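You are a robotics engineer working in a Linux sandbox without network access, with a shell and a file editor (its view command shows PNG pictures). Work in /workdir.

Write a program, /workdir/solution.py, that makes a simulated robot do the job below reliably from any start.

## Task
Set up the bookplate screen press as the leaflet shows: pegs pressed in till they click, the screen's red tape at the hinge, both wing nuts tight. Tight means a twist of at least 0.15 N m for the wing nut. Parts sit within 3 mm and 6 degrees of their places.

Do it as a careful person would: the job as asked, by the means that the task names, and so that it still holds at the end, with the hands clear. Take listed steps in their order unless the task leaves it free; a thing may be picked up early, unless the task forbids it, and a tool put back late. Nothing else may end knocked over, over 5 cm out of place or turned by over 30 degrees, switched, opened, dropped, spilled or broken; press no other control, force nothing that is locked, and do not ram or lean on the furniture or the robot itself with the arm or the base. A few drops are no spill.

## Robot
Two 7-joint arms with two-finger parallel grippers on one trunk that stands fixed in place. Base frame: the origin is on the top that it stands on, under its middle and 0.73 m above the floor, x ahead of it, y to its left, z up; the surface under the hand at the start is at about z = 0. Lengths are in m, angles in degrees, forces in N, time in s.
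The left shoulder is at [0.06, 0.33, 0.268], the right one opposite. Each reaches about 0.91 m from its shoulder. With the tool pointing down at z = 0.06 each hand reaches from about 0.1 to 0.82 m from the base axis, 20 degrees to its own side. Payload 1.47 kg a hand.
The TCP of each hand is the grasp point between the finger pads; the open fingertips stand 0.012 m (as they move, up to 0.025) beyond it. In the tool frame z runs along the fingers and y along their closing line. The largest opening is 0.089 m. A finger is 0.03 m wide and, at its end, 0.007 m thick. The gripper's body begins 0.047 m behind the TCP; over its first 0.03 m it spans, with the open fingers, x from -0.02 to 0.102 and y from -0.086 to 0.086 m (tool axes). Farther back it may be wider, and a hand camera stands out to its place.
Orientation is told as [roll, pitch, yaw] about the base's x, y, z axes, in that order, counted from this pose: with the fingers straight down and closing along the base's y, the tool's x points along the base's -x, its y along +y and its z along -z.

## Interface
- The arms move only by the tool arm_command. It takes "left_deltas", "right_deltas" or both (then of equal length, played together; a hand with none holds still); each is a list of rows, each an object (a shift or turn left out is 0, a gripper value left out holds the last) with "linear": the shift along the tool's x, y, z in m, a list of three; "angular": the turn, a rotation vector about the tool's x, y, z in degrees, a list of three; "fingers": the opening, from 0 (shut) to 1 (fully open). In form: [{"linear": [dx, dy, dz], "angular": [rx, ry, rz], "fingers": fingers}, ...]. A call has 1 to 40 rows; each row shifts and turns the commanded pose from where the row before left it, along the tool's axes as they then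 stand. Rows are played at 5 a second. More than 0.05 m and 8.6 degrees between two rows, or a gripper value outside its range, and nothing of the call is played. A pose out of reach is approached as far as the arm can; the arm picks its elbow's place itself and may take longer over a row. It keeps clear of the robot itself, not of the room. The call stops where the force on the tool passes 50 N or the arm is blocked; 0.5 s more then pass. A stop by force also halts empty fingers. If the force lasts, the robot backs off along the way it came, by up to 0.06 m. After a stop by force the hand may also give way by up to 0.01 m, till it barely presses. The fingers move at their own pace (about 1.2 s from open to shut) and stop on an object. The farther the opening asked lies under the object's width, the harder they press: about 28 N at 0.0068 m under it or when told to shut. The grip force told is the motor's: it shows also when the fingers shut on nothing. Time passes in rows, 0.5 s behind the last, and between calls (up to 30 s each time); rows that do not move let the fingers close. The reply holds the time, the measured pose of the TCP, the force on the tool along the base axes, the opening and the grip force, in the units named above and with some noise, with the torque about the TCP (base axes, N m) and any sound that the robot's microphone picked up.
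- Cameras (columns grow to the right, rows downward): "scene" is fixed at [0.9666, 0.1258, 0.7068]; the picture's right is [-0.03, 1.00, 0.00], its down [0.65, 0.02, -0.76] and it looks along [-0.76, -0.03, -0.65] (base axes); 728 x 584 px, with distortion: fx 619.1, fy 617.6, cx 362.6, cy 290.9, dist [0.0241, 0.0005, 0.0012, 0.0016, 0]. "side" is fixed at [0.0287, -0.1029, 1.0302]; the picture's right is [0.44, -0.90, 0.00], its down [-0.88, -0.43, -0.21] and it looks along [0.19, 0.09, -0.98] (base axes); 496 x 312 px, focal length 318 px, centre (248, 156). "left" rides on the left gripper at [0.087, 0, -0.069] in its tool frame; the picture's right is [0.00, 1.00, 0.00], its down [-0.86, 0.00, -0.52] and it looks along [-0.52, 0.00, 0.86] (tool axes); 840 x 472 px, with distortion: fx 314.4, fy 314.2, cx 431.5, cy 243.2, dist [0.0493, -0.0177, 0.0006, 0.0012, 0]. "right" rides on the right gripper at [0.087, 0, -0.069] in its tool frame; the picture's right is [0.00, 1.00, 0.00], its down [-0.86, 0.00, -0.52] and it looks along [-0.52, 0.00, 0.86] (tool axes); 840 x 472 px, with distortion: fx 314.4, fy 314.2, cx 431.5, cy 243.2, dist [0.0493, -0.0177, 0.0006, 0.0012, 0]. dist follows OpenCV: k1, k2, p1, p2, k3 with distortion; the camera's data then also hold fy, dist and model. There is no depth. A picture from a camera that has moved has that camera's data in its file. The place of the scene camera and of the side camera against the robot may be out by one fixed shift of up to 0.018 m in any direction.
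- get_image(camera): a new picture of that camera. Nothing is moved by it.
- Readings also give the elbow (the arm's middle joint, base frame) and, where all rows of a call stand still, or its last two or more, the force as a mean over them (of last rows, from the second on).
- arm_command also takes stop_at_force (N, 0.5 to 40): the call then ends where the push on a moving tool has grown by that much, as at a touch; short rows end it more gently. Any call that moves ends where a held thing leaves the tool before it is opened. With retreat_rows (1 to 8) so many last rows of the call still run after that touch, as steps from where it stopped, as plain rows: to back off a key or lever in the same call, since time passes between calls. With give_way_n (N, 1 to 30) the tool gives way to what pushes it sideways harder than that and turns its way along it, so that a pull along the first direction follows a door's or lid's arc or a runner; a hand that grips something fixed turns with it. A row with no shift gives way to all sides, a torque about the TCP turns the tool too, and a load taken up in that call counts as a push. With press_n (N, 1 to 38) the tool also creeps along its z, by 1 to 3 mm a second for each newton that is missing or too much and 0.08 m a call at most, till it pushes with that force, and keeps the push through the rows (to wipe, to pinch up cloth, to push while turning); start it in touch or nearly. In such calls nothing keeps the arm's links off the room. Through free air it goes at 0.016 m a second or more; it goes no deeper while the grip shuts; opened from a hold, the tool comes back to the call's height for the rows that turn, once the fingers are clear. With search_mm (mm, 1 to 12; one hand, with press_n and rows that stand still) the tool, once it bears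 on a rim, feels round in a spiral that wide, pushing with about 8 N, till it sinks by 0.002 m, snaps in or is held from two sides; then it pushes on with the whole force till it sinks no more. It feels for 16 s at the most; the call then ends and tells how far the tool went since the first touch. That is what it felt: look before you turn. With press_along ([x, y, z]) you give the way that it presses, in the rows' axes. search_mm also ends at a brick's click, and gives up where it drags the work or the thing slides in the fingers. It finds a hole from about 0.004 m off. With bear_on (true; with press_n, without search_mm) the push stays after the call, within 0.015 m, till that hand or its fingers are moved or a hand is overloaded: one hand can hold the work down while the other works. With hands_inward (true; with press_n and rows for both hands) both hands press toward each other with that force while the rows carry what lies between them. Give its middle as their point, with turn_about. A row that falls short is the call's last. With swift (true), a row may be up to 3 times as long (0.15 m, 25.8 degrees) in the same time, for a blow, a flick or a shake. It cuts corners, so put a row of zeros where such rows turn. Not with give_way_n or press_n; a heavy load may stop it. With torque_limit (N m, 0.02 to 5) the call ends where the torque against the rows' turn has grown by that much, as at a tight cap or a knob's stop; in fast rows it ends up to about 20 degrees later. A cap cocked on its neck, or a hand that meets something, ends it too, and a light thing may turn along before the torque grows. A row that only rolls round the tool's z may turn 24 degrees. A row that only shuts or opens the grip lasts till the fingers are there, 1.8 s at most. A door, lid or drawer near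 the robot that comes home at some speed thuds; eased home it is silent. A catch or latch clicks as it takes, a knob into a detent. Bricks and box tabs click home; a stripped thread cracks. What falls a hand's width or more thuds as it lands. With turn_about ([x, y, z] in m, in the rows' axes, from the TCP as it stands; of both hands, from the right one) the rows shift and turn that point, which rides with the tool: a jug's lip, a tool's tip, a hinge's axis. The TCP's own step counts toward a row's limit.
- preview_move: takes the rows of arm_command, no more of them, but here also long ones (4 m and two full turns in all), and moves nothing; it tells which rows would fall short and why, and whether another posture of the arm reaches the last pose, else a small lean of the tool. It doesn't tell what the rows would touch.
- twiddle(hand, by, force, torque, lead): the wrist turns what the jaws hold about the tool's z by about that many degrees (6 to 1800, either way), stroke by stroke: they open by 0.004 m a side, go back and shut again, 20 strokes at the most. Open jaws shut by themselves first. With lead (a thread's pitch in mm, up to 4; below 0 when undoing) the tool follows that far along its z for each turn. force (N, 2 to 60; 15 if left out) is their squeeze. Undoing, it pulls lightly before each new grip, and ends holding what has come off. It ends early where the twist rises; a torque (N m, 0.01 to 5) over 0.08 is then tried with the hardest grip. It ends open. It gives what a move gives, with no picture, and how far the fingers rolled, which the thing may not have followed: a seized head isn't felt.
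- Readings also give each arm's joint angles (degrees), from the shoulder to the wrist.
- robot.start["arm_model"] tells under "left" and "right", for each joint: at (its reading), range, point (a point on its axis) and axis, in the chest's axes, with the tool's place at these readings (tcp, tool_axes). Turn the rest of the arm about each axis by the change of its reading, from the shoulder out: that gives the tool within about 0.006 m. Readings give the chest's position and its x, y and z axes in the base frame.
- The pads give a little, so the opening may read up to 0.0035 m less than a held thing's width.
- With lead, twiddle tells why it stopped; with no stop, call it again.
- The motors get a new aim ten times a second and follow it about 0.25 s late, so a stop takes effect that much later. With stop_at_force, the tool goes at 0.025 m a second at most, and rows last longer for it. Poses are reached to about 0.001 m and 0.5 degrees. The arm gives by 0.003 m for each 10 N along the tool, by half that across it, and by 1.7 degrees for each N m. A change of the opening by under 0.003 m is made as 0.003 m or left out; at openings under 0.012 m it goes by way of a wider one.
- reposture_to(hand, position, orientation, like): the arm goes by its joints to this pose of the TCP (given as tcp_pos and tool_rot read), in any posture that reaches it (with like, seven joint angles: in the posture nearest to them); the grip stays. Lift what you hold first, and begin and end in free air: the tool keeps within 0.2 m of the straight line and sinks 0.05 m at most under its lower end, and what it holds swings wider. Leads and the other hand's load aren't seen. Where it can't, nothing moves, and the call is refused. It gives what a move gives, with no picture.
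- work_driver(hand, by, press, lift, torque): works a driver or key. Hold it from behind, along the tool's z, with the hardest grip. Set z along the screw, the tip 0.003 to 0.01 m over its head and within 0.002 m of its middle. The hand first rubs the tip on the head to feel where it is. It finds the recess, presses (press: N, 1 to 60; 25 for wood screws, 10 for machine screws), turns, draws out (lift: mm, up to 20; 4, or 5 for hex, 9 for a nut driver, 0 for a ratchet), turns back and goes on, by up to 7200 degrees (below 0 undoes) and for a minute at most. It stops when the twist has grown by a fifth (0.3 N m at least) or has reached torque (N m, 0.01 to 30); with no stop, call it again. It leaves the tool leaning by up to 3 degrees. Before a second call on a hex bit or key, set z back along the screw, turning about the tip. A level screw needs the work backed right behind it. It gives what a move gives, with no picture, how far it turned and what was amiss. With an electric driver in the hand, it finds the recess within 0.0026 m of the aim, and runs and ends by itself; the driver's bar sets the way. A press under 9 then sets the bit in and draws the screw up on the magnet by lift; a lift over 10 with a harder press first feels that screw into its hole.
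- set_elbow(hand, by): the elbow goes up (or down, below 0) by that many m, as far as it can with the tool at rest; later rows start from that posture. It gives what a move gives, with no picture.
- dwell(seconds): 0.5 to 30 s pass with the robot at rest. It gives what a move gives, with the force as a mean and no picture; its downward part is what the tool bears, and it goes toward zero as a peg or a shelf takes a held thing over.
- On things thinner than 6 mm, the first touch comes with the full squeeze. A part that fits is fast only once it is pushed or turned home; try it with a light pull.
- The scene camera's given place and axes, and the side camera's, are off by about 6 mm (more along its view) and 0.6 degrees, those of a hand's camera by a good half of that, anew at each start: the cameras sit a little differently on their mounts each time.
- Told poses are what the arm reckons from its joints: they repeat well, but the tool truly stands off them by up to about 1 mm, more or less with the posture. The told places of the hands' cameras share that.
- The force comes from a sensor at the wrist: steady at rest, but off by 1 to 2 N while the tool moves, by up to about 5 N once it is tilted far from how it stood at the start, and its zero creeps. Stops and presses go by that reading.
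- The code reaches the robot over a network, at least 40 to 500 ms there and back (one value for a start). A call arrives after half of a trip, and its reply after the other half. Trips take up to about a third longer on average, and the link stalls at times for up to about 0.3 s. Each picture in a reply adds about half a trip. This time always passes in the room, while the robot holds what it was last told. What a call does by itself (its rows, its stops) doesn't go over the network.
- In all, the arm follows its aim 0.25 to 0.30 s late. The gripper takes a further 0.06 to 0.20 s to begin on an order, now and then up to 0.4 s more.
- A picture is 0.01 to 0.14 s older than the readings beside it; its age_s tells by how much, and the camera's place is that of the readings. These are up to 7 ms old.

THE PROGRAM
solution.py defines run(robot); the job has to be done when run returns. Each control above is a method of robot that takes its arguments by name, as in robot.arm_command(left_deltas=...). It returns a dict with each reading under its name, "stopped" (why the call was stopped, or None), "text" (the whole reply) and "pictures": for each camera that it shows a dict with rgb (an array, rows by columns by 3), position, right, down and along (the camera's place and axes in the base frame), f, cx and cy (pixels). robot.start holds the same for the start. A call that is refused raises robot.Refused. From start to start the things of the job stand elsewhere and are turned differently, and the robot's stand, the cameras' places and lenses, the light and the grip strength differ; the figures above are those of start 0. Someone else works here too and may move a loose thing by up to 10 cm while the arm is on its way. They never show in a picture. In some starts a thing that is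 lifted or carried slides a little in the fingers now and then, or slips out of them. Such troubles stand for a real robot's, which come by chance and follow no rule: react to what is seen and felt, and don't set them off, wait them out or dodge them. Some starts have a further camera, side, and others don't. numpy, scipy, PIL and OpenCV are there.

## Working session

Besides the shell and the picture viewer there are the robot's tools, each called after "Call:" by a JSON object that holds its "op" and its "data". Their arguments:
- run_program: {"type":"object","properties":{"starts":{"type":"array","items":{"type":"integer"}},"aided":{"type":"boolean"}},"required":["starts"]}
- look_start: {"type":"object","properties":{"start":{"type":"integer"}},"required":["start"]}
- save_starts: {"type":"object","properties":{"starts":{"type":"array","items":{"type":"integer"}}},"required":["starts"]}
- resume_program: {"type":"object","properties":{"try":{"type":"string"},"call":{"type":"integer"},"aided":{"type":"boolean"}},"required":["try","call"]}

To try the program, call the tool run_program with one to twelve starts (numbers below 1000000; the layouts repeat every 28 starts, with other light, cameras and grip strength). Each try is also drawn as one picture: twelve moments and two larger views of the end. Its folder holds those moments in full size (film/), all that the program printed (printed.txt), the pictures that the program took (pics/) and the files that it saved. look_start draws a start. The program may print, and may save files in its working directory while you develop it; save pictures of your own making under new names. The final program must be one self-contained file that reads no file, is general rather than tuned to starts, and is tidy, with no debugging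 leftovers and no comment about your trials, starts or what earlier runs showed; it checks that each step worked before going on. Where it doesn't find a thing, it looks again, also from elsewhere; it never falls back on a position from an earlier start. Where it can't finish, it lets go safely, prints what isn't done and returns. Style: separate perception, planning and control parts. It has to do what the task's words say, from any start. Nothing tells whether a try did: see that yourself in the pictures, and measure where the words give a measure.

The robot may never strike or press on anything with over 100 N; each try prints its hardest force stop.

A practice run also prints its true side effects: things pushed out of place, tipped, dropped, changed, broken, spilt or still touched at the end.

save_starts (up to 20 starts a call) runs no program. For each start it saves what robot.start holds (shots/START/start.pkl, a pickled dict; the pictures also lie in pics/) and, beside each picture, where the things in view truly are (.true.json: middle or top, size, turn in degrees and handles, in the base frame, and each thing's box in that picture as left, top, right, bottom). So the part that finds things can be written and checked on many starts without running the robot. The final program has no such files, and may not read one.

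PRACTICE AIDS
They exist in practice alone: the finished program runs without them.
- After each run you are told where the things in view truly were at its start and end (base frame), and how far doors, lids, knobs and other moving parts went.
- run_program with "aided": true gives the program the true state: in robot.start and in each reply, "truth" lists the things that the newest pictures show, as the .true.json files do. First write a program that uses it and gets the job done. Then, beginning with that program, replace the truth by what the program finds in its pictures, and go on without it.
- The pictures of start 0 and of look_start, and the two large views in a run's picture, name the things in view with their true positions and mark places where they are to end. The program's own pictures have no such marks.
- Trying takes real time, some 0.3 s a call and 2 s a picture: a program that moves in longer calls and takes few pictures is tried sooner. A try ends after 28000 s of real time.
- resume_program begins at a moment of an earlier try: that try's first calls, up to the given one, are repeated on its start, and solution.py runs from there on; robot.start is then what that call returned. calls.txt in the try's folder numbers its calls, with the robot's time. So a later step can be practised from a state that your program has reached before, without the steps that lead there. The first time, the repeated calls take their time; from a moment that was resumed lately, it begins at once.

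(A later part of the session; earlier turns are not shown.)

```bash
cd /workdir && cat src/32_choice.py src/40_control.py
```

```text
STAND_OFF = 45 * MM
LIFT = 16 * MM
HOVER = 10 * MM
HANDOVER_GAP = 9 * MM
DEAREST = 3.0


def raised(pose, height):
    return shift(z=height) @ pose


def backed(tool, distance):
    return tool @ shift(z=-distance)


def way_out(tool):
    """The poses through which a part is lifted: straight up, then back along the fingers."""
    return [raised(tool, LIFT), backed(raised(tool, LIFT), STAND_OFF - LIFT)]


def load_skin(load):
    """Points on a held part, in the tool frame."""
    return np.vstack([transform(load.pose, skin(corners, 10 * MM))
                      for corners in load.kind.shape.solids])


def nominal_load(kind, grasp):
    return Load(kind, invert(grasp.tool), grasp.width)


def seating_tools(load, seat):
    """The tool poses with which a held part sits in a seat."""
    return [seat @ twin @ invert(load.pose) for twin in load.kind.twins]


def nearest(poses, pose):
    """Of some poses, the one that is turned least from another."""
    return max(poses, key=lambda other: np.trace(other[:3, :3].T @ pose[:3, :3]))


@dataclass
class Plan:
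    """A tool pose that was chosen for one arm."""
    side: str
    tool: np.ndarray
    joints: np.ndarray
    opening: float
    cost: float
    grasp: Grasp = None


def cheapest_of(plans):
    return min(filter(None, plans), key=lambda plan: plan.cost, default=None)


class Planner:
    """Chooses tool poses for one arm: easy to reach and with room round the hand.

    Poses near the shunned ones, which have failed before, count as dearer.
    """

    def __init__(self, side, kinematics, blocks, shunned=()):
        self.side, self.kinematics, self.blocks, self.shunned = side, kinematics, blocks, shunned
        self.with_column = blocks + kinematics.column()

    def crowding(self, way, joints, opening):
        """Zero where the arm has plenty of room along some poses, infinite where it has none."""
        fingers, body = hand_skin(opening)
        if any(clearance(transform(pose, fingers), self.with_column, enough=2 * MM) < 0.8 * MM
               for pose in way):
            return np.inf
        room = min(clearance(self.kinematics.link_spheres(joints), self.blocks,
                             Kinematics.LINK_RADIUS),
                   *[clearance(transform(pose, body), self.with_column) for pose in way])
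        if room < 4 * MM:
            return np.inf
        beside = clearance(transform(raised(way[0], 5 * MM), fingers), self.with_column)
        return max(0, 1 - beside / (7 * MM)) + max(0, 1 - room / (25 * MM))

    def cheapest(self, ways, openings, costs=0.0, limit=np.inf, allowed=lambda way: True):
        """The best of some ways, each a list of poses of which the first is the goal, or None.

        The first opening is the best; the others are for lack of room.
        """
        if not len(ways):
            return None
        ways = np.array(ways)
        joints, reached = self.kinematics.solve(ways[:, 0])
        ends, also_reached = self.kinematics.solve(ways[:, -1], joints)
        strains = np.maximum(self.kinematics.strain(joints), self.kinematics.strain(ends))
        costs = np.where(reached & also_reached & (strains < 1), costs + 1.5 * strains, np.inf)
        for failed in self.shunned:
            costs += [2 * np.all(np.less(gap(way[0], failed), (20 * MM, 12))) for way in ways]
        best = None
        for k in np.argsort(costs):
            if costs[k] >= limit:
                break
            for rank, opening in enumerate(openings if allowed(ways[k]) else ()):
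                cost = costs[k] + 0.3 * rank + self.crowding(ways[k], joints[k], opening)
                if cost < limit:
                    best, limit = Plan(self.side, ways[k, 0], joints[k], opening, cost), cost
                if cost < costs[k] + 0.4:
                    break
        return best

    def sight(self, target, distance, yaw, lean):
        """A pose from which the camera has a free view of a point, if possible the one asked."""
        def unhidden(way):
            eye = transform(way[0], CAMERA_SEAT)
            points = level_grid(target + (0, 0, 10 * MM), 12 * MM, 12 * MM).reshape(-1, 3)
            return not any(block.hides(points, eye).any() and block.distance(target) > 8 * MM
                           for block in self.with_column)

        swerves = list(itertools.product(range(-160, 181, 20), (0, -15, 15, 30)))
        ways = [[sight_pose(target, distance, yaw + round_by, lean + lean_by)]
                for round_by, lean_by in swerves]
        return self.cheapest(ways, [MAX_OPENING], np.abs(swerves).sum(1) / 150, allowed=unhidden)

    def pick(self, thing, grasp, limit=np.inf, near=None):
        """The best way to apply a grasp to a thing, if need be near a given tool pose."""
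        def lifts_freely(way):
            load = load_skin(Load(thing.kind, invert(way[0]) @ thing.pose, grasp.width))
            return all(clearance(transform(pose, load), self.with_column, enough=4 * MM) > 3 * MM
                       for pose in way_out(way[0]))

        tools = [thing.pose @ twin @ grasp.tool for twin in thing.kind.twins]
        ways = [[backed(tool, STAND_OFF * share) for share in (0, 0.4, 1)] + way_out(tool)
                for tool in tools if tool[2, 2] < -0.6 and abs(tool[2, 1]) < 0.15
                and (near is None or np.all(np.less(gap(tool, near), (12 * MM, 12))))]
        openings = [round(min(MAX_OPENING, grasp.width + grasp.slack + gain * MM), 3)
                    for gain in (14, 7)]
        plan = self.cheapest(ways, openings, grasp.cost, limit, lifts_freely)
        return plan and replace(plan, grasp=grasp)

    def put(self, load, seat):
        """The best way to set a held part into a seat."""
        ways = [[raised(tool, (load.kind.rims[0] + HOVER) * share) for share in (0, 0.5, 1)]
                for tool in seating_tools(load, seat)]
        return self.cheapest(ways, [round(load.width + gain * MM, 3) for gain in (8, 4)])

    def set_down(self, load, rest, places, costs):
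        """The best way to lay a held part on one of some places; rest is how it lies at the origin."""
        tools = [shift(*place) @ turn("z", yaw) @ rest @ invert(load.pose)
                 for place in places for yaw in range(0, 360, 30)]
        return self.cheapest([[raised(tool, MM), *way_out(tool)] for tool in tools],
                             [round(min(MAX_OPENING, load.width + 14 * MM), 3)],
                             np.repeat(costs, 12))

    def screw(self, nut):
        """The tool pose halfway through a stroke of half a turn on a nut; the camera faces out."""
        away = nut[:3, 3] - self.kinematics.base
        tool = (shift(*nut[:3, 3]) @ turn("z", 180 + np.degrees(np.arctan2(away[1], away[0])))
                @ NUT_GRIP.tool)
        way = [tool @ turn("z", angle) for angle in (0, -45, 45, -90, 90)]
        return self.cheapest([way], [WING_ROOM])


def hands_fit(giver_opening, taker, taker_opening):
    """The room between two hands at a handover; taker is one tool's pose in the other's frame."""
    blocks = [Block.around(np.eye(4), corners)
              for corners in finger_boxes(giver_opening) + HAND_BOXES]
    fingers, body = hand_skin(taker_opening)
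    return min(min(clearance(transform(backed(taker, back), fingers), blocks),
                   clearance(transform(backed(taker, back), body), blocks) - 8 * MM)
               for back in (0, 15 * MM, STAND_OFF))


def plan_handover(giver, taker, load, seat):
    """Plans for two arms by which a held part passes to a grasp that can seat it, or None."""
    options = []
    for grasp in (grasp for grasp in load.kind.puts if slant(grasp.tips) < 1):
        put = taker.put(nominal_load(load.kind, grasp), seat)
        for twin in load.kind.twins if put else ():
            other = load.pose @ twin @ grasp.tool
            if np.abs(other[:3, 1]).max() > 0.992:
                room = hands_fit(load.width + HANDOVER_GAP, other, grasp.width + HANDOVER_GAP)
                blind = other[2, 0] < -0.5
                if room > MM:
                    options.append((put.cost + grasp.cost + blind - min(room / (10 * MM), 0.5),
                                    other, grasp))
    best, least = None, np.inf
    for cost, other, grasp in sorted(options, key=lambda option: option[0])[:4]:
        give, take = meeting(giver, taker, load, other, grasp)
        if give and (total := cost + give.cost + take.cost) < least:
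            best, least = (give, replace(take, grasp=grasp, cost=total)), total
    return best


def meeting(giver, taker, load, other, grasp):
    """Where two hands best meet, both slanting down, with the taker at a pose on the giver."""
    across = np.array([0, 0, 1]) - other[:3, 2]
    up = -np.array([0, 0, 1]) - other[:3, 2]
    up = up if np.linalg.norm(up) > 0.3 else np.array([1.0, 0, 0])
    axes = np.array([across, np.cross(up, across), np.cross(across, np.cross(up, across))])
    frame = rigid((axes / np.linalg.norm(axes, axis=1, keepdims=True)).T,
                  transform(load.pose, load.kind.shape.middle))
    toward = 90 * np.sign(taker.kinematics.base[1])
    tools = np.array([shift(x, y, z) @ turn("z", toward + yaw) @ turn("x", roll) @ invert(frame)
                      for x in (0.2, 0.26, 0.32) for y in (-0.08, 0, 0.08) for z in (0.11, 0.15)
                      for yaw in (-50, -25, 0, 25, 50) for roll in (-25, 0, 25)])
    costs = tools[:, 2, 3]
    for planner, poses in ((giver, tools), (taker, tools @ other)):
        joints, reached = planner.kinematics.solve(poses)
        costs = costs + np.where(reached, planner.kinematics.strain(joints), np.inf)
    for tool in tools[np.argsort(costs)[:40]]:
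        plans = [planner.cheapest([[pose, backed(pose, 2 * STAND_OFF)]],
                                  [round(width + HANDOVER_GAP, 3)], limit=1.5)
                 for planner, pose, width in ((giver, tool, load.width),
                                              (taker, tool @ other, grasp.width))]
        if all(plans):
            return plans
    return None, None


def plan_fetch(planners, thing, seat):
    """The pick with which a thing can be brought to a seat, by one hand if possible, or None."""
    kind, best, least = thing.kind, None, DEAREST
    for grasp in sorted(kind.puts, key=lambda grasp: grasp.cost):
        for planner in planners:
            pick = planner.pick(thing, grasp, least)
            put = pick and planner.put(nominal_load(kind, grasp), seat)
            if put and pick.cost + put.cost < least:
                best, least = pick, pick.cost + put.cost
    if best:
        return best
    for grasp in kind.takes:
        for planner, other in (planners, planners[::-1]):
            pick = planner.pick(thing, grasp, least)
            passing = pick and plan_handover(planner, other, nominal_load(kind, grasp), seat)
            if passing and pick.cost + passing[1].cost < least:
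                best, least = pick, pick.cost + passing[1].cost
    return best


def loose_grasps(thing):
    """Grasps from all round that will do for moving a thing, though they may turn it a little."""
    corners = transform(thing.pose, thing.kind.shape.corners)
    height = max(corners[:, 2].min() + 2.5 * MM, corners[:, 2].max() - 22 * MM)
    _, sides, along = cv2.minAreaRect(np.float32(corners[:, :2] / MM))
    along += 90 * (sides[1] > sides[0])
    for skew in range(-90, 90, 15):
        base = shift(*thing.middle[:2], height) @ turn("z", along + skew)
        span = 2 * np.abs(transform(invert(base), corners)[:, 1]).max() / MM
        if span < MAX_OPENING / MM - 7:
            yield from grasps(invert(thing.pose) @ base, min(sides), LEANS + (-45, 45), BOTH_WAYS,
                              abs(skew) / 40, span - min(sides))


def plan_shift(planners, thing):
    """The best pick with which a thing can be moved to another place on the table, or None."""
    best = None
    for grasp in sorted([*thing.kind.puts, *loose_grasps(thing)], key=lambda grasp: grasp.cost):
        for planner in planners:
            if not best or grasp.cost < best.cost:
                best = planner.pick(thing, grasp, best.cost if best else np.inf) or best
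    return best


def free_places(planners, bench, kind, shun):
    """Roomy places on the table within easy reach of both arms, away from a point, with costs."""
    grid = bench.grid * (1, 1, 0)
    blocks = bench.blocks() + bench.walls
    blocks += [block for planner in planners for block in planner.kinematics.column()]
    room = np.min([block.distance(grid + (0, 0, height)) for block in blocks
                   for height in (5 * MM, 90 * MM)], axis=0)
    room = np.minimum(room, bench.inset(grid)) - kind.shape.radius
    reaches = np.array([np.linalg.norm((grid - planner.kinematics.base)[:, :2], axis=1)
                        for planner in planners])
    costs = (2 * np.maximum(0, 1 - room / (55 * MM)) + 10 * np.maximum(0, 0.27 - reaches.min(0))
             + 2 * np.maximum(0, reaches.max(0) - 0.6) + 3 * np.maximum(0, reaches.min(0) - 0.5))
    fit = (room > 12 * MM) & (np.linalg.norm((grid - shun)[:, :2], axis=1) > kind.shape.radius + 0.04)
    order = np.flatnonzero(fit)[np.argsort(costs[fit])][:30]
    return grid[order], costs[order]


def probe_offsets(radius):
    """Small shifts round a middle, the middle first, with which to feel for a hole."""
    angles = np.radians([0, 180, 60, 240, 120, 300])
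    return [np.zeros(2), *(radius * np.c_[np.cos(angles), np.sin(angles)])]


# ======================================================================================
# Control
# ======================================================================================

class Hand:
    """One arm with its gripper and camera. It keeps track of its aim, the commanded pose."""
    ROW_SHIFT, ROW_TURN, CALL_ROWS = 40 * MM, 8.0, 40
    STIFFNESS = 2 / MM
    TOUCH = 8.0

    def __init__(self, robot, side):
        self.robot, self.side, self.sign = robot, side, 1 if side == "left" else -1
        self.kinematics, self.camera = Kinematics(robot.start, side), Camera()
        self.reply, self.load, self.tare = robot.start, None, np.zeros(3)
        self.aim = self.pose
        self.park = shift(0.2, self.sign * 0.52, 0.26) @ turn("z", self.sign * 100) @ DOWN
        self.parked_blocks = self.kinematics.blocks(self.kinematics.solve(self.park)[0][0],
                                                    self.park, MAX_OPENING)

    # ---- Readings

    def _reading(self, name):
        return np.array(self.reply[f"{self.side}_{name}"], float)

    @property
    def pose(self):
        rotation = Rotation.from_euler("xyz", self._reading("tool_rot"), degrees=True).as_matrix()
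        return rigid(rotation, self._reading("tcp_pos")) @ DOWN

    @property
    def joints(self):
        return self._reading("joint angles")

    @property
    def opening(self):
        return float(self._reading("grip_width"))

    @property
    def force(self):
        return self._reading("force") - self.tare

    @property
    def twist(self):
        return float(self._reading("moment")[2])

    @property
    def clicked(self):
        return "snap" in str(self.reply.get("heard"))

    @property
    def body_blocks(self):
        return self.kinematics.blocks(self.joints, self.pose, self.opening)

    @property
    def blocks(self):
        held = self.load.kind.shape.blocks(self.pose @ self.load.pose) if self.load else []
        return self.body_blocks + held

    def holds(self, width, slack=0.0):
        """Whether the fingers have stopped on something of that width."""
        return max(width / 2, width - 4 * MM) < self.opening < width + slack + 2.5 * MM

    # ---- Free moves

    def _send(self, rows, **options):
        self.reply = self.robot.arm_command(**{f"{self.side}_deltas": rows}, **options)

    def follow(self, poses, step=ROW_SHIFT, twist=ROW_TURN, **options):
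        """Moves through some poses; tells whether nothing stopped the hand."""
        marks = [self.aim]
        for goal in poses:
            start, (distance, angle) = marks[-1], gap(marks[-1], goal)
            count = max(1, int(np.ceil(max(distance / step, angle / twist) - 1e-6)))
            marks += [blend(start, goal, (k + 1) / count) for k in range(count)]
        rows = [dict(zip(("linear", "angular"), (part.tolist() for part in difference(a, b))))
                for a, b in zip(marks, marks[1:])]
        for first in range(0, len(rows), self.CALL_ROWS):
            self._send(rows[first:first + self.CALL_ROWS], **options)
            if self.reply["stopped"] or any("out of reach" in key for key in self.reply):
                self.aim = self.pose
                return False
        self.aim = poses[-1]
        return True

    def move(self, *poses, **options):
        """Moves through some poses, and makes sure of it."""
        if not self.follow(poses, **options):
            if self.reply["stopped"] or np.any(np.greater(gap(self.pose, poses[-1]), (4 * MM, 3))):
                raise Trouble(f"the {self.side} hand fell short ({self.reply['stopped']})")

    def sweep(self, path, goal):
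        """Follows a route of postures to a goal pose, in stretches between which the elbow is
        raised again."""
        poses, first = [*self.kinematics.forward(path[:-1])[0], goal], 0
        while first < len(path):
            swing = np.abs(path[first:] - path[first]) * (1, 1, 1, 0.5, 0.5, 0.5, 0.3)
            last = first + np.argmax(np.append(swing.max(1) > 45, True))
            kept = [self.aim]
            for pose, after in zip(poses[first:last], poses[first + 1:last]):
                if np.any(np.greater(gap(kept[-1], after), (self.ROW_SHIFT, self.ROW_TURN))):
                    kept.append(pose)
            self.move(*kept[1:], poses[last - 1])
            elbow = self.kinematics.forward(path[last - 1])[1][0, 3]
            if np.linalg.norm(self._reading("elbow") - elbow) > 0.06:
                self.raise_elbow()
            first = last
        self.settle(1.5 * MM)

    def raise_elbow(self):
        self.reply = self.robot.set_elbow(hand=self.side, by=0.1)
        if self.reply["stopped"]:
            self.aim = self.pose
            raise Trouble(f"the {self.side} arm was stopped ({self.reply['stopped']})")

    def settle(self, tolerance=0.8 * MM):
        """Corrects what the tool is off its aim in free air."""
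        goal = self.aim
        for _ in range(3):
            distance, angle = gap(self.pose, goal)
            if distance < tolerance and angle < 0.5:
                break
            self.aim = blend(goal, self.pose, 1.0 if distance > 1.5 * MM else 0.6)
            self.move(goal)
            self.aim = goal

    def grip(self, opening):
        if abs(opening - self.opening) > 1.5 * MM:
            self._send([{"fingers": float(np.clip(opening / MAX_OPENING, 0, 1))}])

    def rest(self):
        """Comes to rest in free air and takes what the wrist then bears as no force."""
        self.reply = self.robot.dwell(seconds=0.5)
        self.tare = self._reading("force")

    def look(self, others):
        self.rest()
        picture = self.robot.get_image(camera=self.side)["pictures"][self.side]
        return View(picture, self.pose, self.opening, self.camera,
                    [*others, *self.kinematics.column()])

    # ---- Moves that expect a touch

    def advance(self, goal):
        """Goes straight to a pose unless it touches something; returns how far it fell short."""
        if self.follow([goal], step=5 * MM, stop_at_force=self.TOUCH):
            return 0.0
        return gap(self.pose, goal)[0]

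    def lower(self, goal, limit):
        """Steps down onto a pose till it meets a force or hears a click; returns its height over it.

        In free air the tool is kept over the goal; in touch it gives way to side forces, and goes
        against the outward creep of an arm that pushes down.
        """
        inward = (self.kinematics.base - goal[:3, 3])[:2]
        inward /= np.linalg.norm(inward)
        for _ in range(70):
            force, miss = self.force, (goal - self.pose)[:3, 3]
            if force[2] > limit or miss[2] > 5 * MM:
                break
            if np.linalg.norm(force) < 1.2:
                drop, side = 2 * MM, 0.5 * miss[:2] * (np.linalg.norm(miss[:2]) > 0.4 * MM)
            else:
                drop, side = 1.2 * MM, 0.7 * force[:2] / self.STIFFNESS
                side += 0.5 * drop * inward * (force[2] > 2)
            self.move(shift(*side, -drop) @ self.aim)
            if self.clicked:
                break
        return self.pose[2, 3] - goal[2, 3]

    def relax(self, push=1.0):
        """Gives way till only a light push downward is left."""
        for _ in range(4):
            excess = self.force - (0, 0, push)
            if np.linalg.norm(excess) < 1.8:
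                break
            drift = self.pose[:3, 3] - self.aim[:3, 3]
            share = 1 - push / max(push, self.force[2])
            step = share * drift if self.force[2] > 5 else 0.8 * excess / self.STIFFNESS
            self.move(shift(*step) @ self.aim)

    def roll(self, angle, sink, torque, pace):
        """Turns about the tool's axis while sinking; tells whether the torque was reached."""
        self.follow([self.aim @ shift(z=sink * share) @ turn("z", angle * share)
                     for share in (0.5, 1)], twist=pace, torque_limit=torque)
        if self.reply["stopped"] and "torque" not in self.reply["stopped"]:
            raise Trouble(f"the {self.side} hand was stopped ({self.reply['stopped']})")
        return bool(self.reply["stopped"])


class Rig:
    """Both arms among the things on the bench; while one works, the other is parked."""

    def __init__(self, robot):
        self.hands = {side: Hand(robot, side) for side in ("left", "right")}
        self.bench = Bench(min(-0.42, self.hands["right"].pose[1, 3] - 0.14))
        self.shunned = []

    def other(self, hand):
        return self.hands["right" if hand.side == "left" else "left"]

    def surroundings(self, but=None):
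        return self.bench.blocks(but) + self.bench.walls + [TABLE]

    def planner(self, hand, but=None):
        return Planner(hand.side, hand.kinematics,
                       self.surroundings(but) + self.other(hand).parked_blocks, self.shunned)

    def planners(self, but=None):
        return [self.planner(hand, but) for hand in self.hands.values()]

    def move(self, hand, goal, joints=None):
        """Brings a hand to a pose by a clear way, with the other hand staying where it is."""
        router = Router(hand.kinematics, self.surroundings() + self.other(hand).blocks,
                        round(hand.opening, 3), hand.load and load_skin(hand.load))
        path = router.route(hand.joints, hand.kinematics.solve(goal, joints)[0][0])
        if path is None:
            raise Trouble(f"there is no clear way for the {hand.side} hand")
        hand.sweep(path, goal)

    def park(self, hand):
        if gap(hand.pose, hand.park)[0] > 10 * MM:
            self.move(hand, hand.park)

    def travel(self, hand, goal, joints=None):
        self.park(self.other(hand))
        self.move(hand, goal, joints)

    def look(self, hand):
        return hand.look(self.other(hand).blocks)

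    def view_of(self, target, distance, yaw, lean, hands=None):
        """A picture of a point from about the given direction, or None if no hand can take it."""
        hands = hands or [hand for hand in self.hands.values() if not hand.load]
        plans = [self.planner(hand).sight(target, distance, yaw, lean) for hand in hands]
        plan = cheapest_of(plan and replace(plan, cost=plan.cost + gap(hand.pose, plan.tool)[0])
                           for hand, plan in zip(hands, plans))
        if plan is None:
            return None
        hand = self.hands[plan.side]
        self.travel(hand, plan.tool, plan.joints)
        return self.look(hand)
```

```bash
cd /workdir && cat src/50_job.py; cat dev/mk.sh dev/spy.py dev/rec.py dev/nt.sh dev/tr.sh dev/lib3.py dev/ed.py dev/build.sh
```

```text
# ======================================================================================
# The job
# ======================================================================================

class Scout:
    """Moves the cameras about to find the press and its parts."""
    SEARCH_LOOKS = 24

    def __init__(self, rig):
        self.rig, self.bench, self.looks = rig, rig.bench, 0

    def survey(self):
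        """Finds the board, calibrates both cameras on it and maps the table."""
        rig, bench = self.rig, self.bench
        for hand in sorted(rig.hands.values(), key=lambda hand: hand.sign * hand.pose[1, 3]):
            rig.park(hand)
        views = self._find_board()
        for hand in reversed(rig.hands.values()):
            end = 0.5 + hand.sign * bench.board[1, 3]
            for y in np.linspace(0.1, end, int(np.ceil((end - 0.1) / 0.21)) + 1)[1:]:
                views.append(self._overview(hand, 0.28, y))
            self._calibrate(hand)
        for view in views:
            view.remount(view.camera.mount)
        bench.leaflet = leaflet_blocks(locate_leaflet(views, bench.board))
        bench.discover(views)
        for _ in range(6):
            if any(bench.missing(kind) for kind in STEPS):
                self._look_further()

    def _overview(self, hand, x, y):
        self.rig.travel(hand, sight_pose((x, hand.sign * y, 0), 0.35, hand.sign * 90, 0))
        return self.rig.look(hand)

    def _find_board(self):
        views = []
        for x, y in ((0.3, 0.1), (0.33, 0.0), (0.27, 0.2)):
            views += [self._overview(hand, x, y) for hand in self.rig.hands.values()]
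            for view in views[-2:]:
                if (board := spot_board(view)) is not None:
                    self.bench.set_board(board)
                    return views
        raise Trouble("the press board was not found")

    def _calibrate(self, hand):
        middle = transform(self.bench.board, RINGS.mean(0))
        away = middle - hand.kinematics.base
        bearing = np.degrees(np.arctan2(away[1], away[0]))
        for distance in (0.23, 0.2):
            views = [self.rig.view_of(middle, distance, bearing + hand.sign * yaw, lean, [hand])
                     for yaw, lean in ((310, 10), (240, 35), (180, 0), (120, 35), (50, 0))]
            board = calibrate(hand.camera, list(filter(None, views)), self.bench.board)
            if board is not None:
                self.bench.board = board
                return
        raise Trouble(f"the {hand.side} camera could not be calibrated on the board's rings")

    def _look_further(self):
        """Takes a close look at the part of the table that has been seen least."""
        def reachable(points):
            return np.min([np.linalg.norm(points - hand.kinematics.base, axis=1)
                           for hand in self.rig.hands.values()], axis=0) < 0.78

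        self.looks += 1
        view = self.rig.view_of(self.bench.next_to_see(reachable), 0.24, 137.5 * self.looks, 15)
        if view:
            self.bench.review(view)

    def find(self, kind, looks):
        """Looks round till a thing of a kind is known; tells whether one is."""
        for _ in range(looks):
            if not self.bench.known(kind):
                self._look_further()
        return bool(self.bench.known(kind))


class Handler:
    """Picks things up, passes them on and lays them down."""

    def __init__(self, rig):
        self.rig, self.bench = rig, rig.bench

    def pick_up(self, thing, plan):
        """Grasps a thing; returns the hand, or None if a close look calls for another plan."""
        rig, hand = self.rig, self.rig.hands[plan.side]
        rig.shunned.append(plan.tool)
        rig.travel(hand, backed(plan.tool, STAND_OFF), plan.joints)
        rig.shunned.pop()
        hand.grip(plan.opening)
        view = rig.look(hand)
        present = self.bench.remeasure(thing, view)
        self.bench.review(view)
        plan = present and rig.planner(hand, thing).pick(thing, plan.grasp, near=plan.tool)
        if not plan or thing not in self.bench.loose:
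            return None
        hand.grip(plan.opening)
        rig.shunned.append(plan.tool)
        self._close_on(hand, thing, plan)
        rig.shunned.pop()
        self.bench.loose.remove(thing)
        first, second = way_out(hand.aim)
        hand.move(first, step=5 * MM)
        hand.move(second)
        self.check_load(hand)
        return hand

    def _close_on(self, hand, thing, plan):
        """Goes the last way onto a thing and shuts the fingers on it."""
        tool, grasp = plan.tool, plan.grasp
        hand.move(backed(tool, min(STAND_OFF, gap(hand.pose, tool)[0])))
        short = hand.advance(backed(tool, 8 * MM))
        if not short:
            hand.settle(1.0 * MM)
            short = hand.advance(tool)
        if short > 2.5 * MM:
            raise Trouble(f"the fingers touched something on their way to the {thing.kind.name}")
        hand.grip(0)
        if not hand.holds(grasp.width, grasp.slack):
            hand.grip(plan.opening)
            raise Trouble(f"the fingers did not close on the {thing.kind.name}")
        off = difference(tool, hand.pose)[0] * (1, 0, 1)
        hand.load = Load(thing.kind, invert(tool @ shift(*off)) @ thing.pose, hand.opening)

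    def check_load(self, hand):
        if not hand.holds(hand.load.width) and hand.opening < hand.load.width / 2:
            raise Trouble(f"the {hand.load.kind.name} slipped out of the fingers")

    def hand_over(self, giver, seat):
        """Passes what a hand holds to the other, in a grasp that can seat it; returns that hand."""
        rig, taker, load = self.rig, self.rig.other(giver), giver.load
        plans = plan_handover(rig.planner(giver), rig.planner(taker), load, seat)
        if not plans:
            raise Trouble(f"the hands cannot meet to pass the {load.kind.name}")
        give, take = plans
        on_part = invert(give.tool @ load.pose) @ take.tool
        rig.travel(giver, give.tool, give.joints)
        load.pose = fit_load(rig.look(giver), load)
        self.check_load(giver)
        pose, views = giver.pose @ load.pose, []
        rig.move(taker, backed(pose @ on_part, 2 * STAND_OFF), take.joints)
        taker.grip(take.opening)
        for distance in (2 * STAND_OFF, STAND_OFF, 15 * MM):
            if views and taker.advance(backed(pose @ on_part, distance)):
                raise Trouble("the hands touched each other")
            views.append(taker.look(giver.body_blocks))
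            pose = fit_offered(views, load.kind, pose)
        self._close_on(taker, Thing(load.kind, pose), replace(take, tool=pose @ on_part))
        giver.load = None
        giver.grip(give.opening)
        giver.move(backed(giver.aim, 20 * MM), step=5 * MM)
        giver.move(backed(giver.aim, 2 * STAND_OFF - 20 * MM))
        taker.rest()
        self.check_load(taker)
        return taker

    def lay_down(self, hand, rest, shun):
        """Lays what a hand holds on a free place, lying as in a given pose at the origin."""
        rig, load = self.rig, hand.load
        places = free_places(rig.planners(), self.bench, load.kind, shun)
        plan = rig.planner(hand).set_down(load, rest, *places)
        if not plan:
            raise Trouble(f"there is no place to lay the {load.kind.name} down")
        rig.travel(hand, way_out(plan.tool)[-1], plan.joints)
        hand.move(raised(plan.tool, LIFT))
        hand.rest()
        self.check_load(hand)
        hand.lower(plan.tool, 2.0)
        hand.relax()
        thing = Thing(load.kind, hand.pose @ load.pose)
        hand.load = None
        hand.grip(plan.opening)
        hand.move(backed(hand.aim, STAND_OFF))
        self.bench.loose.append(thing)
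        view = rig.look(hand)
        self.bench.remeasure(thing, view)
        self.bench.review(view)

    def set_aside(self, thing):
        """Moves a thing to where it is easy to get at; tells whether it can be picked up at all."""
        plan = plan_shift(self.rig.planners(thing), thing)
        if plan and (hand := self.pick_up(thing, plan)):
            corners = transform(thing.pose, thing.kind.shape.corners)
            self.lay_down(hand, shift(*-thing.middle[:2], -corners[:, 2].min()) @ thing.pose,
                          thing.middle)
        return bool(plan)


class Job:
    """Sets the parts on the press one after the other."""
    ATTEMPTS = 6
    PEG_PUSH = 32.0
    TORQUE = 0.3

    def __init__(self, robot):
        self.rig = Rig(robot)
        self.bench, self.scout, self.handler = self.rig.bench, Scout(self.rig), Handler(self.rig)
        self.refused = robot.Refused

    def steps(self):
        """Each step's name with the action that does it."""
        yield "finding the press and its parts", self.scout.survey
        for kind in STEPS:
            for number, seat in enumerate(kind.seats, 1):
                name = f"{kind.name} {number}" if len(kind.seats) > 1 else kind.name
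                yield name, partial(self.install, kind, seat)
                if kind is NUT:
                    yield f"tightening {name}", partial(self.tighten, seat)

    def attempt(self, name, action):
        """Tries a step till it works; tells whether it did."""
        for _ in range(self.ATTEMPTS):
            try:
                action()
                return True
            except (Trouble, self.refused) as trouble:
                print(f"{name}: {trouble}")
                self.recover()
        return False

    def install(self, kind, seat):
        hand = self.fetch(kind, self.bench.board @ seat)
        plan = self.seat(hand, seat)
        load, hand.load = hand.load, None
        hand.relax()
        hand.grip(plan.opening)
        hand.move(raised(hand.aim, 10 * MM), step=5 * MM)
        hand.move(raised(hand.aim, STAND_OFF - 10 * MM))
        self.confirm(hand, kind, invert(self.bench.board) @ plan.tool @ load.pose)

    def fetch(self, kind, seat):
        """Gets a thing of a kind into a grasp that can seat it; returns the hand."""
        for _ in range(8):
            self.search(kind)
            plans = [(plan_fetch(self.rig.planners(thing), thing, seat), thing)
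                     for thing in self.bench.known(kind)]
            plans = [(plan, thing) for plan, thing in plans if plan]
            if not plans:
                self.make_way(kind)
                continue
            plan, thing = min(plans, key=lambda entry: entry[0].cost)
            if hand := self.handler.pick_up(thing, plan):
                return self.handler.hand_over(hand, seat) if plan.grasp in kind.takes else hand
        raise Trouble(f"no {kind.name} could be picked up")

    def search(self, kind):
        """Makes sure that a thing of a kind is known; it may lie under a fallen squeegee."""
        if not self.scout.find(kind, 6):
            for thing in self.bench.known(SQUEEGEE):
                if slant(thing.pose) > 45:
                    self.bench.doubt(thing.middle)
                    self.handler.set_aside(thing)
            if not self.scout.find(kind, 16):
                raise Trouble(f"no {kind.name} was found")

    def make_way(self, kind):
        """Moves a thing that cannot be fetched from where it lies, or else one of its neighbours."""
        wanted = self.bench.known(kind)
        neighbours = {thing: min(block.distance(other.middle) for block in thing.blocks
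                                 for other in wanted)
                      for thing in self.bench.loose if thing.kind.seats}
        for thing in sorted(neighbours, key=neighbours.get):
            if neighbours[thing] < 0.1 and self.handler.set_aside(thing):
                return
        raise Trouble(f"the {kind.name} lies where no hand can get at it")

    def seat(self, hand, seat):
        """Brings what a hand holds into a seat; returns the plan with the tool's last goal."""
        load, kind = hand.load, hand.load.kind
        plan, board = self.hover(hand, seat)
        height = kind.rims[0]
        for radius in (1.1 * MM, 1.7 * MM, 2.4 * MM):
            for offset in probe_offsets(radius):
                goal = nearest(seating_tools(load, board @ seat), hand.aim)
                aim = shift(*turn("z", heading(goal, 1) - 90)[:2, :2] @ offset) @ goal
                hand.move(raised(aim, height + 2.5 * MM))
                hand.settle()
                hand.rest()
                self.handler.check_load(hand)
                height = hand.lower(aim, 5.0)
                if height < kind.play + 2.8 * MM or hand.clicked:
                    if kind in (YELLOW_PEG, BLACK_PEG):
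                        self.press_home(hand, aim)
                    return replace(plan, tool=goal)
                hand.move(raised(aim, height + 2.5 * MM))
                if not offset.any():
                    rim = min(kind.rims, key=lambda rim: abs(rim - height))
                    if abs(rim - height) > 1 * MM:
                        load.pose = invert(goal) @ raised(goal @ load.pose, rim - height)
                        height = rim
                    board = self.measure(hand, height_known=True)
        raise Trouble(f"the {kind.name} did not go into its place")

    def hover(self, hand, seat):
        """Holds a part over its seat; returns the plan and the board's pose as seen from there."""
        load = hand.load
        for _ in range(3):
            plan = self.rig.planner(hand).put(load, self.bench.board @ seat)
            if not plan:
                raise Trouble(f"the {load.kind.name} cannot be seated as it is held")
            self.rig.travel(hand, raised(plan.tool, load.kind.rims[0] + HOVER), plan.joints)
            board = self.measure(hand)
            goal = nearest(seating_tools(load, board @ seat), plan.tool)
            if np.all(np.less(gap(goal, plan.tool), (5 * MM, 5))):
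                return plan, board
        raise Trouble(f"the {load.kind.name} does not keep still in the fingers")

    def measure(self, hand, height_known=False):
        """Measures the held part and the board in one picture; returns the board's pose."""
        view, load = self.rig.look(hand), hand.load
        self.handler.check_load(hand)
        load.pose = fit_load(view, load, height_known)
        board = self.bench.measure_board([view], load.kind.shape.blocks(view.tool @ load.pose))
        return self.bench.board if board is None else board

    def press_home(self, hand, goal):
        if not hand.clicked:
            hand.lower(goal, self.PEG_PUSH)
        if not hand.clicked:
            raise Trouble("the peg did not click")

    def confirm(self, hand, kind, pose):
        """Checks in a picture that a part sits at a pose on the board."""
        view = self.rig.look(hand)
        self.bench.fitted.append(Thing(kind, pose))

    def tighten(self, seat):
        """Runs a wing nut down its stud by half turns till it takes the torque."""
        rig, bench = self.rig, self.bench
        nut = min((part for part in bench.fitted if part.kind is NUT),
                  key=lambda part: gap(part.pose, seat)[0])
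        bench.fitted.remove(nut)
        try:
            plan = cheapest_of(plan and replace(plan, cost=plan.cost + gap(hand.pose, plan.tool)[0])
                               for hand in rig.hands.values()
                               for plan in [rig.planner(hand).screw(bench.board @ seat)])
            hand = rig.hands[plan.side]
            angle = (heading(plan.tool) - heading(bench.board @ nut.pose) + 90) % 180 - 90
            rig.travel(hand, raised(plan.tool @ turn("z", angle), STAND_OFF), plan.joints)
            hand.grip(WING_ROOM)
            view = rig.look(hand)
            height = NUT.play
            hand.advance(raised(plan.tool @ turn("z", angle), height))
            for stroke in range(20):
                hand.grip(0)
                hand.relax(3.0 if stroke < 2 else 1.0)
                sweep = 90 - angle
                if hand.roll(sweep, THREAD_LEAD * sweep / 360, self.TORQUE, 12):
                    break
                hand.relax()
                hand.grip(WING_ROOM)
                angle = -90
                hand.move(hand.aim @ turn("z", -90), hand.aim @ turn("z", -180), twist=23)
            hand.rest()
            hand.grip(WING_ROOM)
            hand.move(raised(hand.aim, STAND_OFF))
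            view = rig.look(hand)
        finally:
            bench.fitted.append(nut)

    def recover(self):
        raise SystemExit

    def finish(self):
        for hand in self.rig.hands.values():
            self.rig.park(hand)
#!/bin/bash
# mk.sh [state file] [last step] [extra tail]
cd /workdir; R=None; [ -n "$1" ] && [ "$1" != - ] && R="'/workdir/$1'"
echo "RESUME=$R; LAST=${2:-99}" > /tmp/cfg.py
cat $(ls src/*.py | grep -v 90_run) dev/rec.py /tmp/cfg.py dev/spy.py $3 > solution.py; python3 -m py_compile solution.py
KINDS={k.name:k for k in STEPS+[RACK,JAW_REST]}
class Pk(pickle.Pickler):
    def persistent_id(s,o): return ('K',o.name) if isinstance(o,Kind) else None
class Up(pickle.Unpickler):
    def persistent_load(s,p): return KINDS[p[1]]
    def find_class(s,m,n): return globals()[n] if n in('Thing','Block','Camera','Load') else super().find_class(m,n)
def plain(o): return {k:v for k,v in o.__dict__.items()}
def dump_state(job,robot,k):
    b=job.bench; B=lambda L:[(x.pose,x.half,x.radius) for x in L]; T=lambda L:[(t.kind.name,t.pose,t.score,t.floor) for t in L]
    st=dict(k=k,t=robot.last['t'],n=robot.n,board=b.board,table=b.table,leaflet=B(b.leaflet),seen=b.seen,loose=T(b.loose),fitted=T(b.fitted),
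            hands={s:(h.camera.mount,h.camera.white,h.aim) for s,h in job.rig.hands.items()},start={a:robot.start[a] for a in('arm_model','chest axes','chest position')})
    pickle.dump(st,open(f'state{k}.pkl','wb'))
def load_state(job,st):
    b=job.bench; b.set_board(st['table']); b.board=st['board']; b.leaflet=[Block(*x) for x in st['leaflet']]; b.seen=st['seen']
    b.loose[:]=[Thing(KINDS[n],p,s,(),f) for n,p,s,f in st['loose']]; b.fitted[:]=[Thing(KINDS[n],p,s,(),f) for n,p,s,f in st['fitted']]
    for s,h in job.rig.hands.items(): h.camera.mount,h.camera.white,h.aim=st['hands'][s]
def pz(T): return f"{T[:3,3]*1e3} h{heading(T):.1f} s{slant(T):.1f}"
def dz(a,b): l,r=difference(a,b); return f"{l*1e3}{r}"
def spy(robot):
    G=globals()
    def wrap(owner,name,post=None,pre=None):
        f=G[name] if owner is None else getattr(owner,name)
        def g(*a,**k):
            x=pre(*a,**k) if pre else None; t=time.process_time(); r=f(*a,**k)
            if post: robot.note(name,post(r,x,*a,**k),f'cpu{time.process_time()-t:.1f}')
            return r
        if owner is None: G[name]=g
        else: setattr(owner,name,g)
    def tr(kind,P):
        key={'jaw':'clamp','wing nut':'wing','yellow peg':'yellow','black peg':'black'}.get(kind.name,kind.name)
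        c=[t for t in robot.truth or [] if key in t['name']]
        if not c: return ''
        t=min(c,key=lambda t:np.linalg.norm(np.array(t['centre'])-P)); return f"TRUE d{(P-t['centre'])*1e3} y{t.get('yaw')} t{t.get('tilt')}"
    wrap(None,'fit_load',lambda r,x,v,l,*a:f"{l.kind.name} {a} {dz(l.pose,r)} {tr(l.kind,transform(v.tool@r,l.kind.shape.middle))}")
    wrap(None,'fit_offered',lambda r,x,v,k,p:f"{dz(p,r)} {tr(k,transform(r,k.shape.middle))}")
    wrap(Bench,'measure_board',lambda r,x,b,*a,**k:'NONE' if r is None else f"{dz(x,r)} {pz(r)} e{Fitter(BOARD,r,a[0],b.fitted_blocks()+b.loose_blocks()+list(a[1] if len(a)>1 else [])).judge(r).edge:.2f}",lambda b,*a,**k:b.board)
    wrap(Bench,'remeasure',lambda r,x,b,t,v:f"{t.kind.name} {r} {dz(x[0],t.pose)} sc{x[1]:.2f}>{t.score:.2f} {tr(t.kind,t.middle)}",lambda b,t,v:(t.pose,t.score))
    wrap(Bench,'forget',lambda r,x,b,t:f"{t.kind.name} {t.middle*1e3}")
    wrap(Bench,'discover',lambda r,x,b,v:' '.join(f"{t.kind.name}{(t.middle*1e3).round()}{t.score:.2f}" for t in b.loose if t not in x)+' missing:'+','.join(k.name for k in STEPS if b.missing(k)),lambda b,v:list(b.loose))
    wrap(Handler,'pick_up',None,lambda s,t,p:robot.note('PICK',t.kind.name,t.middle*1e3,p.side,f'cost{p.cost:.1f} slant{slant(p.tool):.0f} open{p.opening*1e3:.0f}'))
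    wrap(Handler,'hand_over',None,lambda *a:robot.note('HANDOVER'))
    wrap(Handler,'lay_down',None,lambda *a:robot.note('LAYDOWN'))
    wrap(Hand,'lower',lambda r,x,h,g,l,*a,**k:f"limit{l} above{r*1e3:.1f} off{(h.pose-g)[:2,3]*1e3} F{h.force} click{int(h.clicked)}")
    if 'more_spies' in G: more_spies(robot,wrap,tr)
def run(robot):
    robot=Rec(robot); st=None; t0=time.time()
    if RESUME:
        st=pickle.load(open(RESUME,'rb')); robot.start={**robot.start,**st['start']}; robot.n=st['n']
    spy(robot); job=Job(robot); P=print
    globals()['print']=lambda *a:(P(*a),robot.note('PRINT',*a))
    try:
        if st: load_state(job,st)
        for k,(name,action) in enumerate(job.steps()):
            if st and k<=st['k']: continue
            if k>LAST: break
            robot.tag=name; robot.note('STEP',k,name)
            if not job.attempt(name,action): P('GAVE UP',name); break
            dump_state(job,robot,k); robot.note('STATE',k,'call',robot.n)
        job.finish()
    except BaseException: P(traceback.format_exc()[-700:])
    finally: robot.save(); P(f'real {time.time()-t0:.0f}s cpu {time.process_time():.0f}s')

# ---------------- dev only
import pickle, time, traceback, os
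np.set_printoptions(precision=1,suppress=True,linewidth=200)
class Rec:
    def __init__(s,robot): s.r=robot; s.start=robot.start; s.Refused=robot.Refused; s.log=[]; s.last=robot.start; s.n=0; s.tag=''; s.calls=[]; s.truth=None
    def __getattr__(s,name):
        def call(**k):
            s.n+=1; r=getattr(s.r,name)(**k)
            if name=='get_image':
                h=k['camera']; p=dict(r['pictures'][h]); p['png']=cv2.imencode('.png',p.pop('rgb'))[1]
                p.update(tag=s.tag,n=s.n,hand=h,read={a:v for a,v in s.last.items() if a not in('pictures','text','truth','arm_model')},truth=r.get('truth')); s.log.append(p); s.truth=r.get('truth')
                s.calls.append(f"{s.n} PIC {h[0]} #{len(s.log)-1}")
            elif name!='preview_move':
                s.last=r
                h=k.get('hand') or ('left' if 'left_deltas' in k else 'right' if 'right_deltas' in k else None) or getattr(s,'h','left'); s.h=h
                ex={a:(v[-70:] if isinstance(v,str) else v) for a,v in r.items() if not (a.startswith('left_') or a.startswith('right_') or a.startswith('stopped in') or a in('text','truth','pictures','chest position','chest axes','t','stops so far') or 'joints allow' in a or 'mean' in a or name=='set_elbow') and v is not None}
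                opt={a:v for a,v in k.items() if 'deltas' not in a and a not in('hand','position','orientation','like','seconds','by')}
                s.calls.append(f"{s.n} {r['t']} {name[:5]} {h[0]} {len(k.get(h+'_deltas',[]))} {opt} p{np.array(r[h+'_tcp_pos'])*1e3} r{r[h+'_tool_rot']} F{r[h+'_force']} M{r[h+'_moment']} w{r[h+'_grip_width']*1e3:.1f}/{r[h+'_finger_force']} q{np.round(r[h+'_joint angles']).astype(int)} {ex}")
            else: s.calls.append(f"{s.n} preview {r['text'][:150]}")
            return r
        return call
    def note(s,*a): s.calls.append('# '+' '.join(map(str,a)))
    def save(s): pickle.dump(s.log,open('log.pkl','wb')); open('trace.txt','w').write('\n'.join(s.calls)+'\n')
#!/bin/bash
# notes of a run
d=${D:-$(/workdir/dev/last.sh)}
grep '^#' $d/trace.txt | sed -e 's/  */ /g; s/\[ /[/g; s/ \]/]/g; s/^# //; s/ cpu0\.[0-9]//' | grep -v '^discover missing:$' | cut -c1-${W:-220}
#!/bin/bash
# compact trace
d=${D:-$(/workdir/dev/last.sh)}
sed -e "s/arm_c //; s/ {}//g; s/q\[[^]]*\]//; s/'stops so far': [0-9]*//; s/the commanded pose is now the measured one//; s/, / /g; s/  */ /g" $d/trace.txt | grep -v '^# go True' | cut -c1-${W:-330}
exec(open('/workdir/dev/lib2.py').read())
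import subprocess,time
exec(open('/workdir/dev/spy.py').read())
def last(): return '/workdir/'+subprocess.check_output('/workdir/dev/last.sh').decode().strip().replace('/workdir/','')
class FakeRobot:
    Refused=KeyError
    def __init__(s,st): s.start=st
def restore(d,k):
    st=pickle.load(open(f'{d}/state{k}.pkl','rb')); job=Job(FakeRobot({**start(int(d.split('start')[-1])%28),**st['start']})); load_state(job,st); return job
class Pics:
    def __init__(s,d,job): s.d=d; s.log=pickle.load(open(d+'/log.pkl','rb')); s.job=job
    def __getitem__(s,i):
        p=dict(s.log[i]); h=p['hand']; r=p['read']; p['rgb']=cv2.imdecode(p.pop('png'),1); H=s.job.rig.hands[h]; O=s.job.rig.other(H); H.reply=O.reply=r
        v=View(p,H.pose,H.opening,H.camera,O.blocks+H.kinematics.column()); v.read=r; v.tag=p['tag']; v.side=h; v.truth=p.get('truth'); v.n=p['n']; return v
def near(b,x,y): return min(b.loose,key=lambda t:np.hypot(t.middle[0]*1e3-x,t.middle[1]*1e3-y))
def sub(path,*pairs):
    p='/workdir/'+path; s=open(p).read()
    for a,b in zip(pairs[::2],pairs[1::2]):
        assert s.count(a)==1,(path,s.count(a),a[:80]); s=s.replace(a,b)
    open(p,'w').write(s)
#!/bin/bash
cd /workdir; cat src/*.py "$@" > solution.py; python3 -m py_compile solution.py
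```

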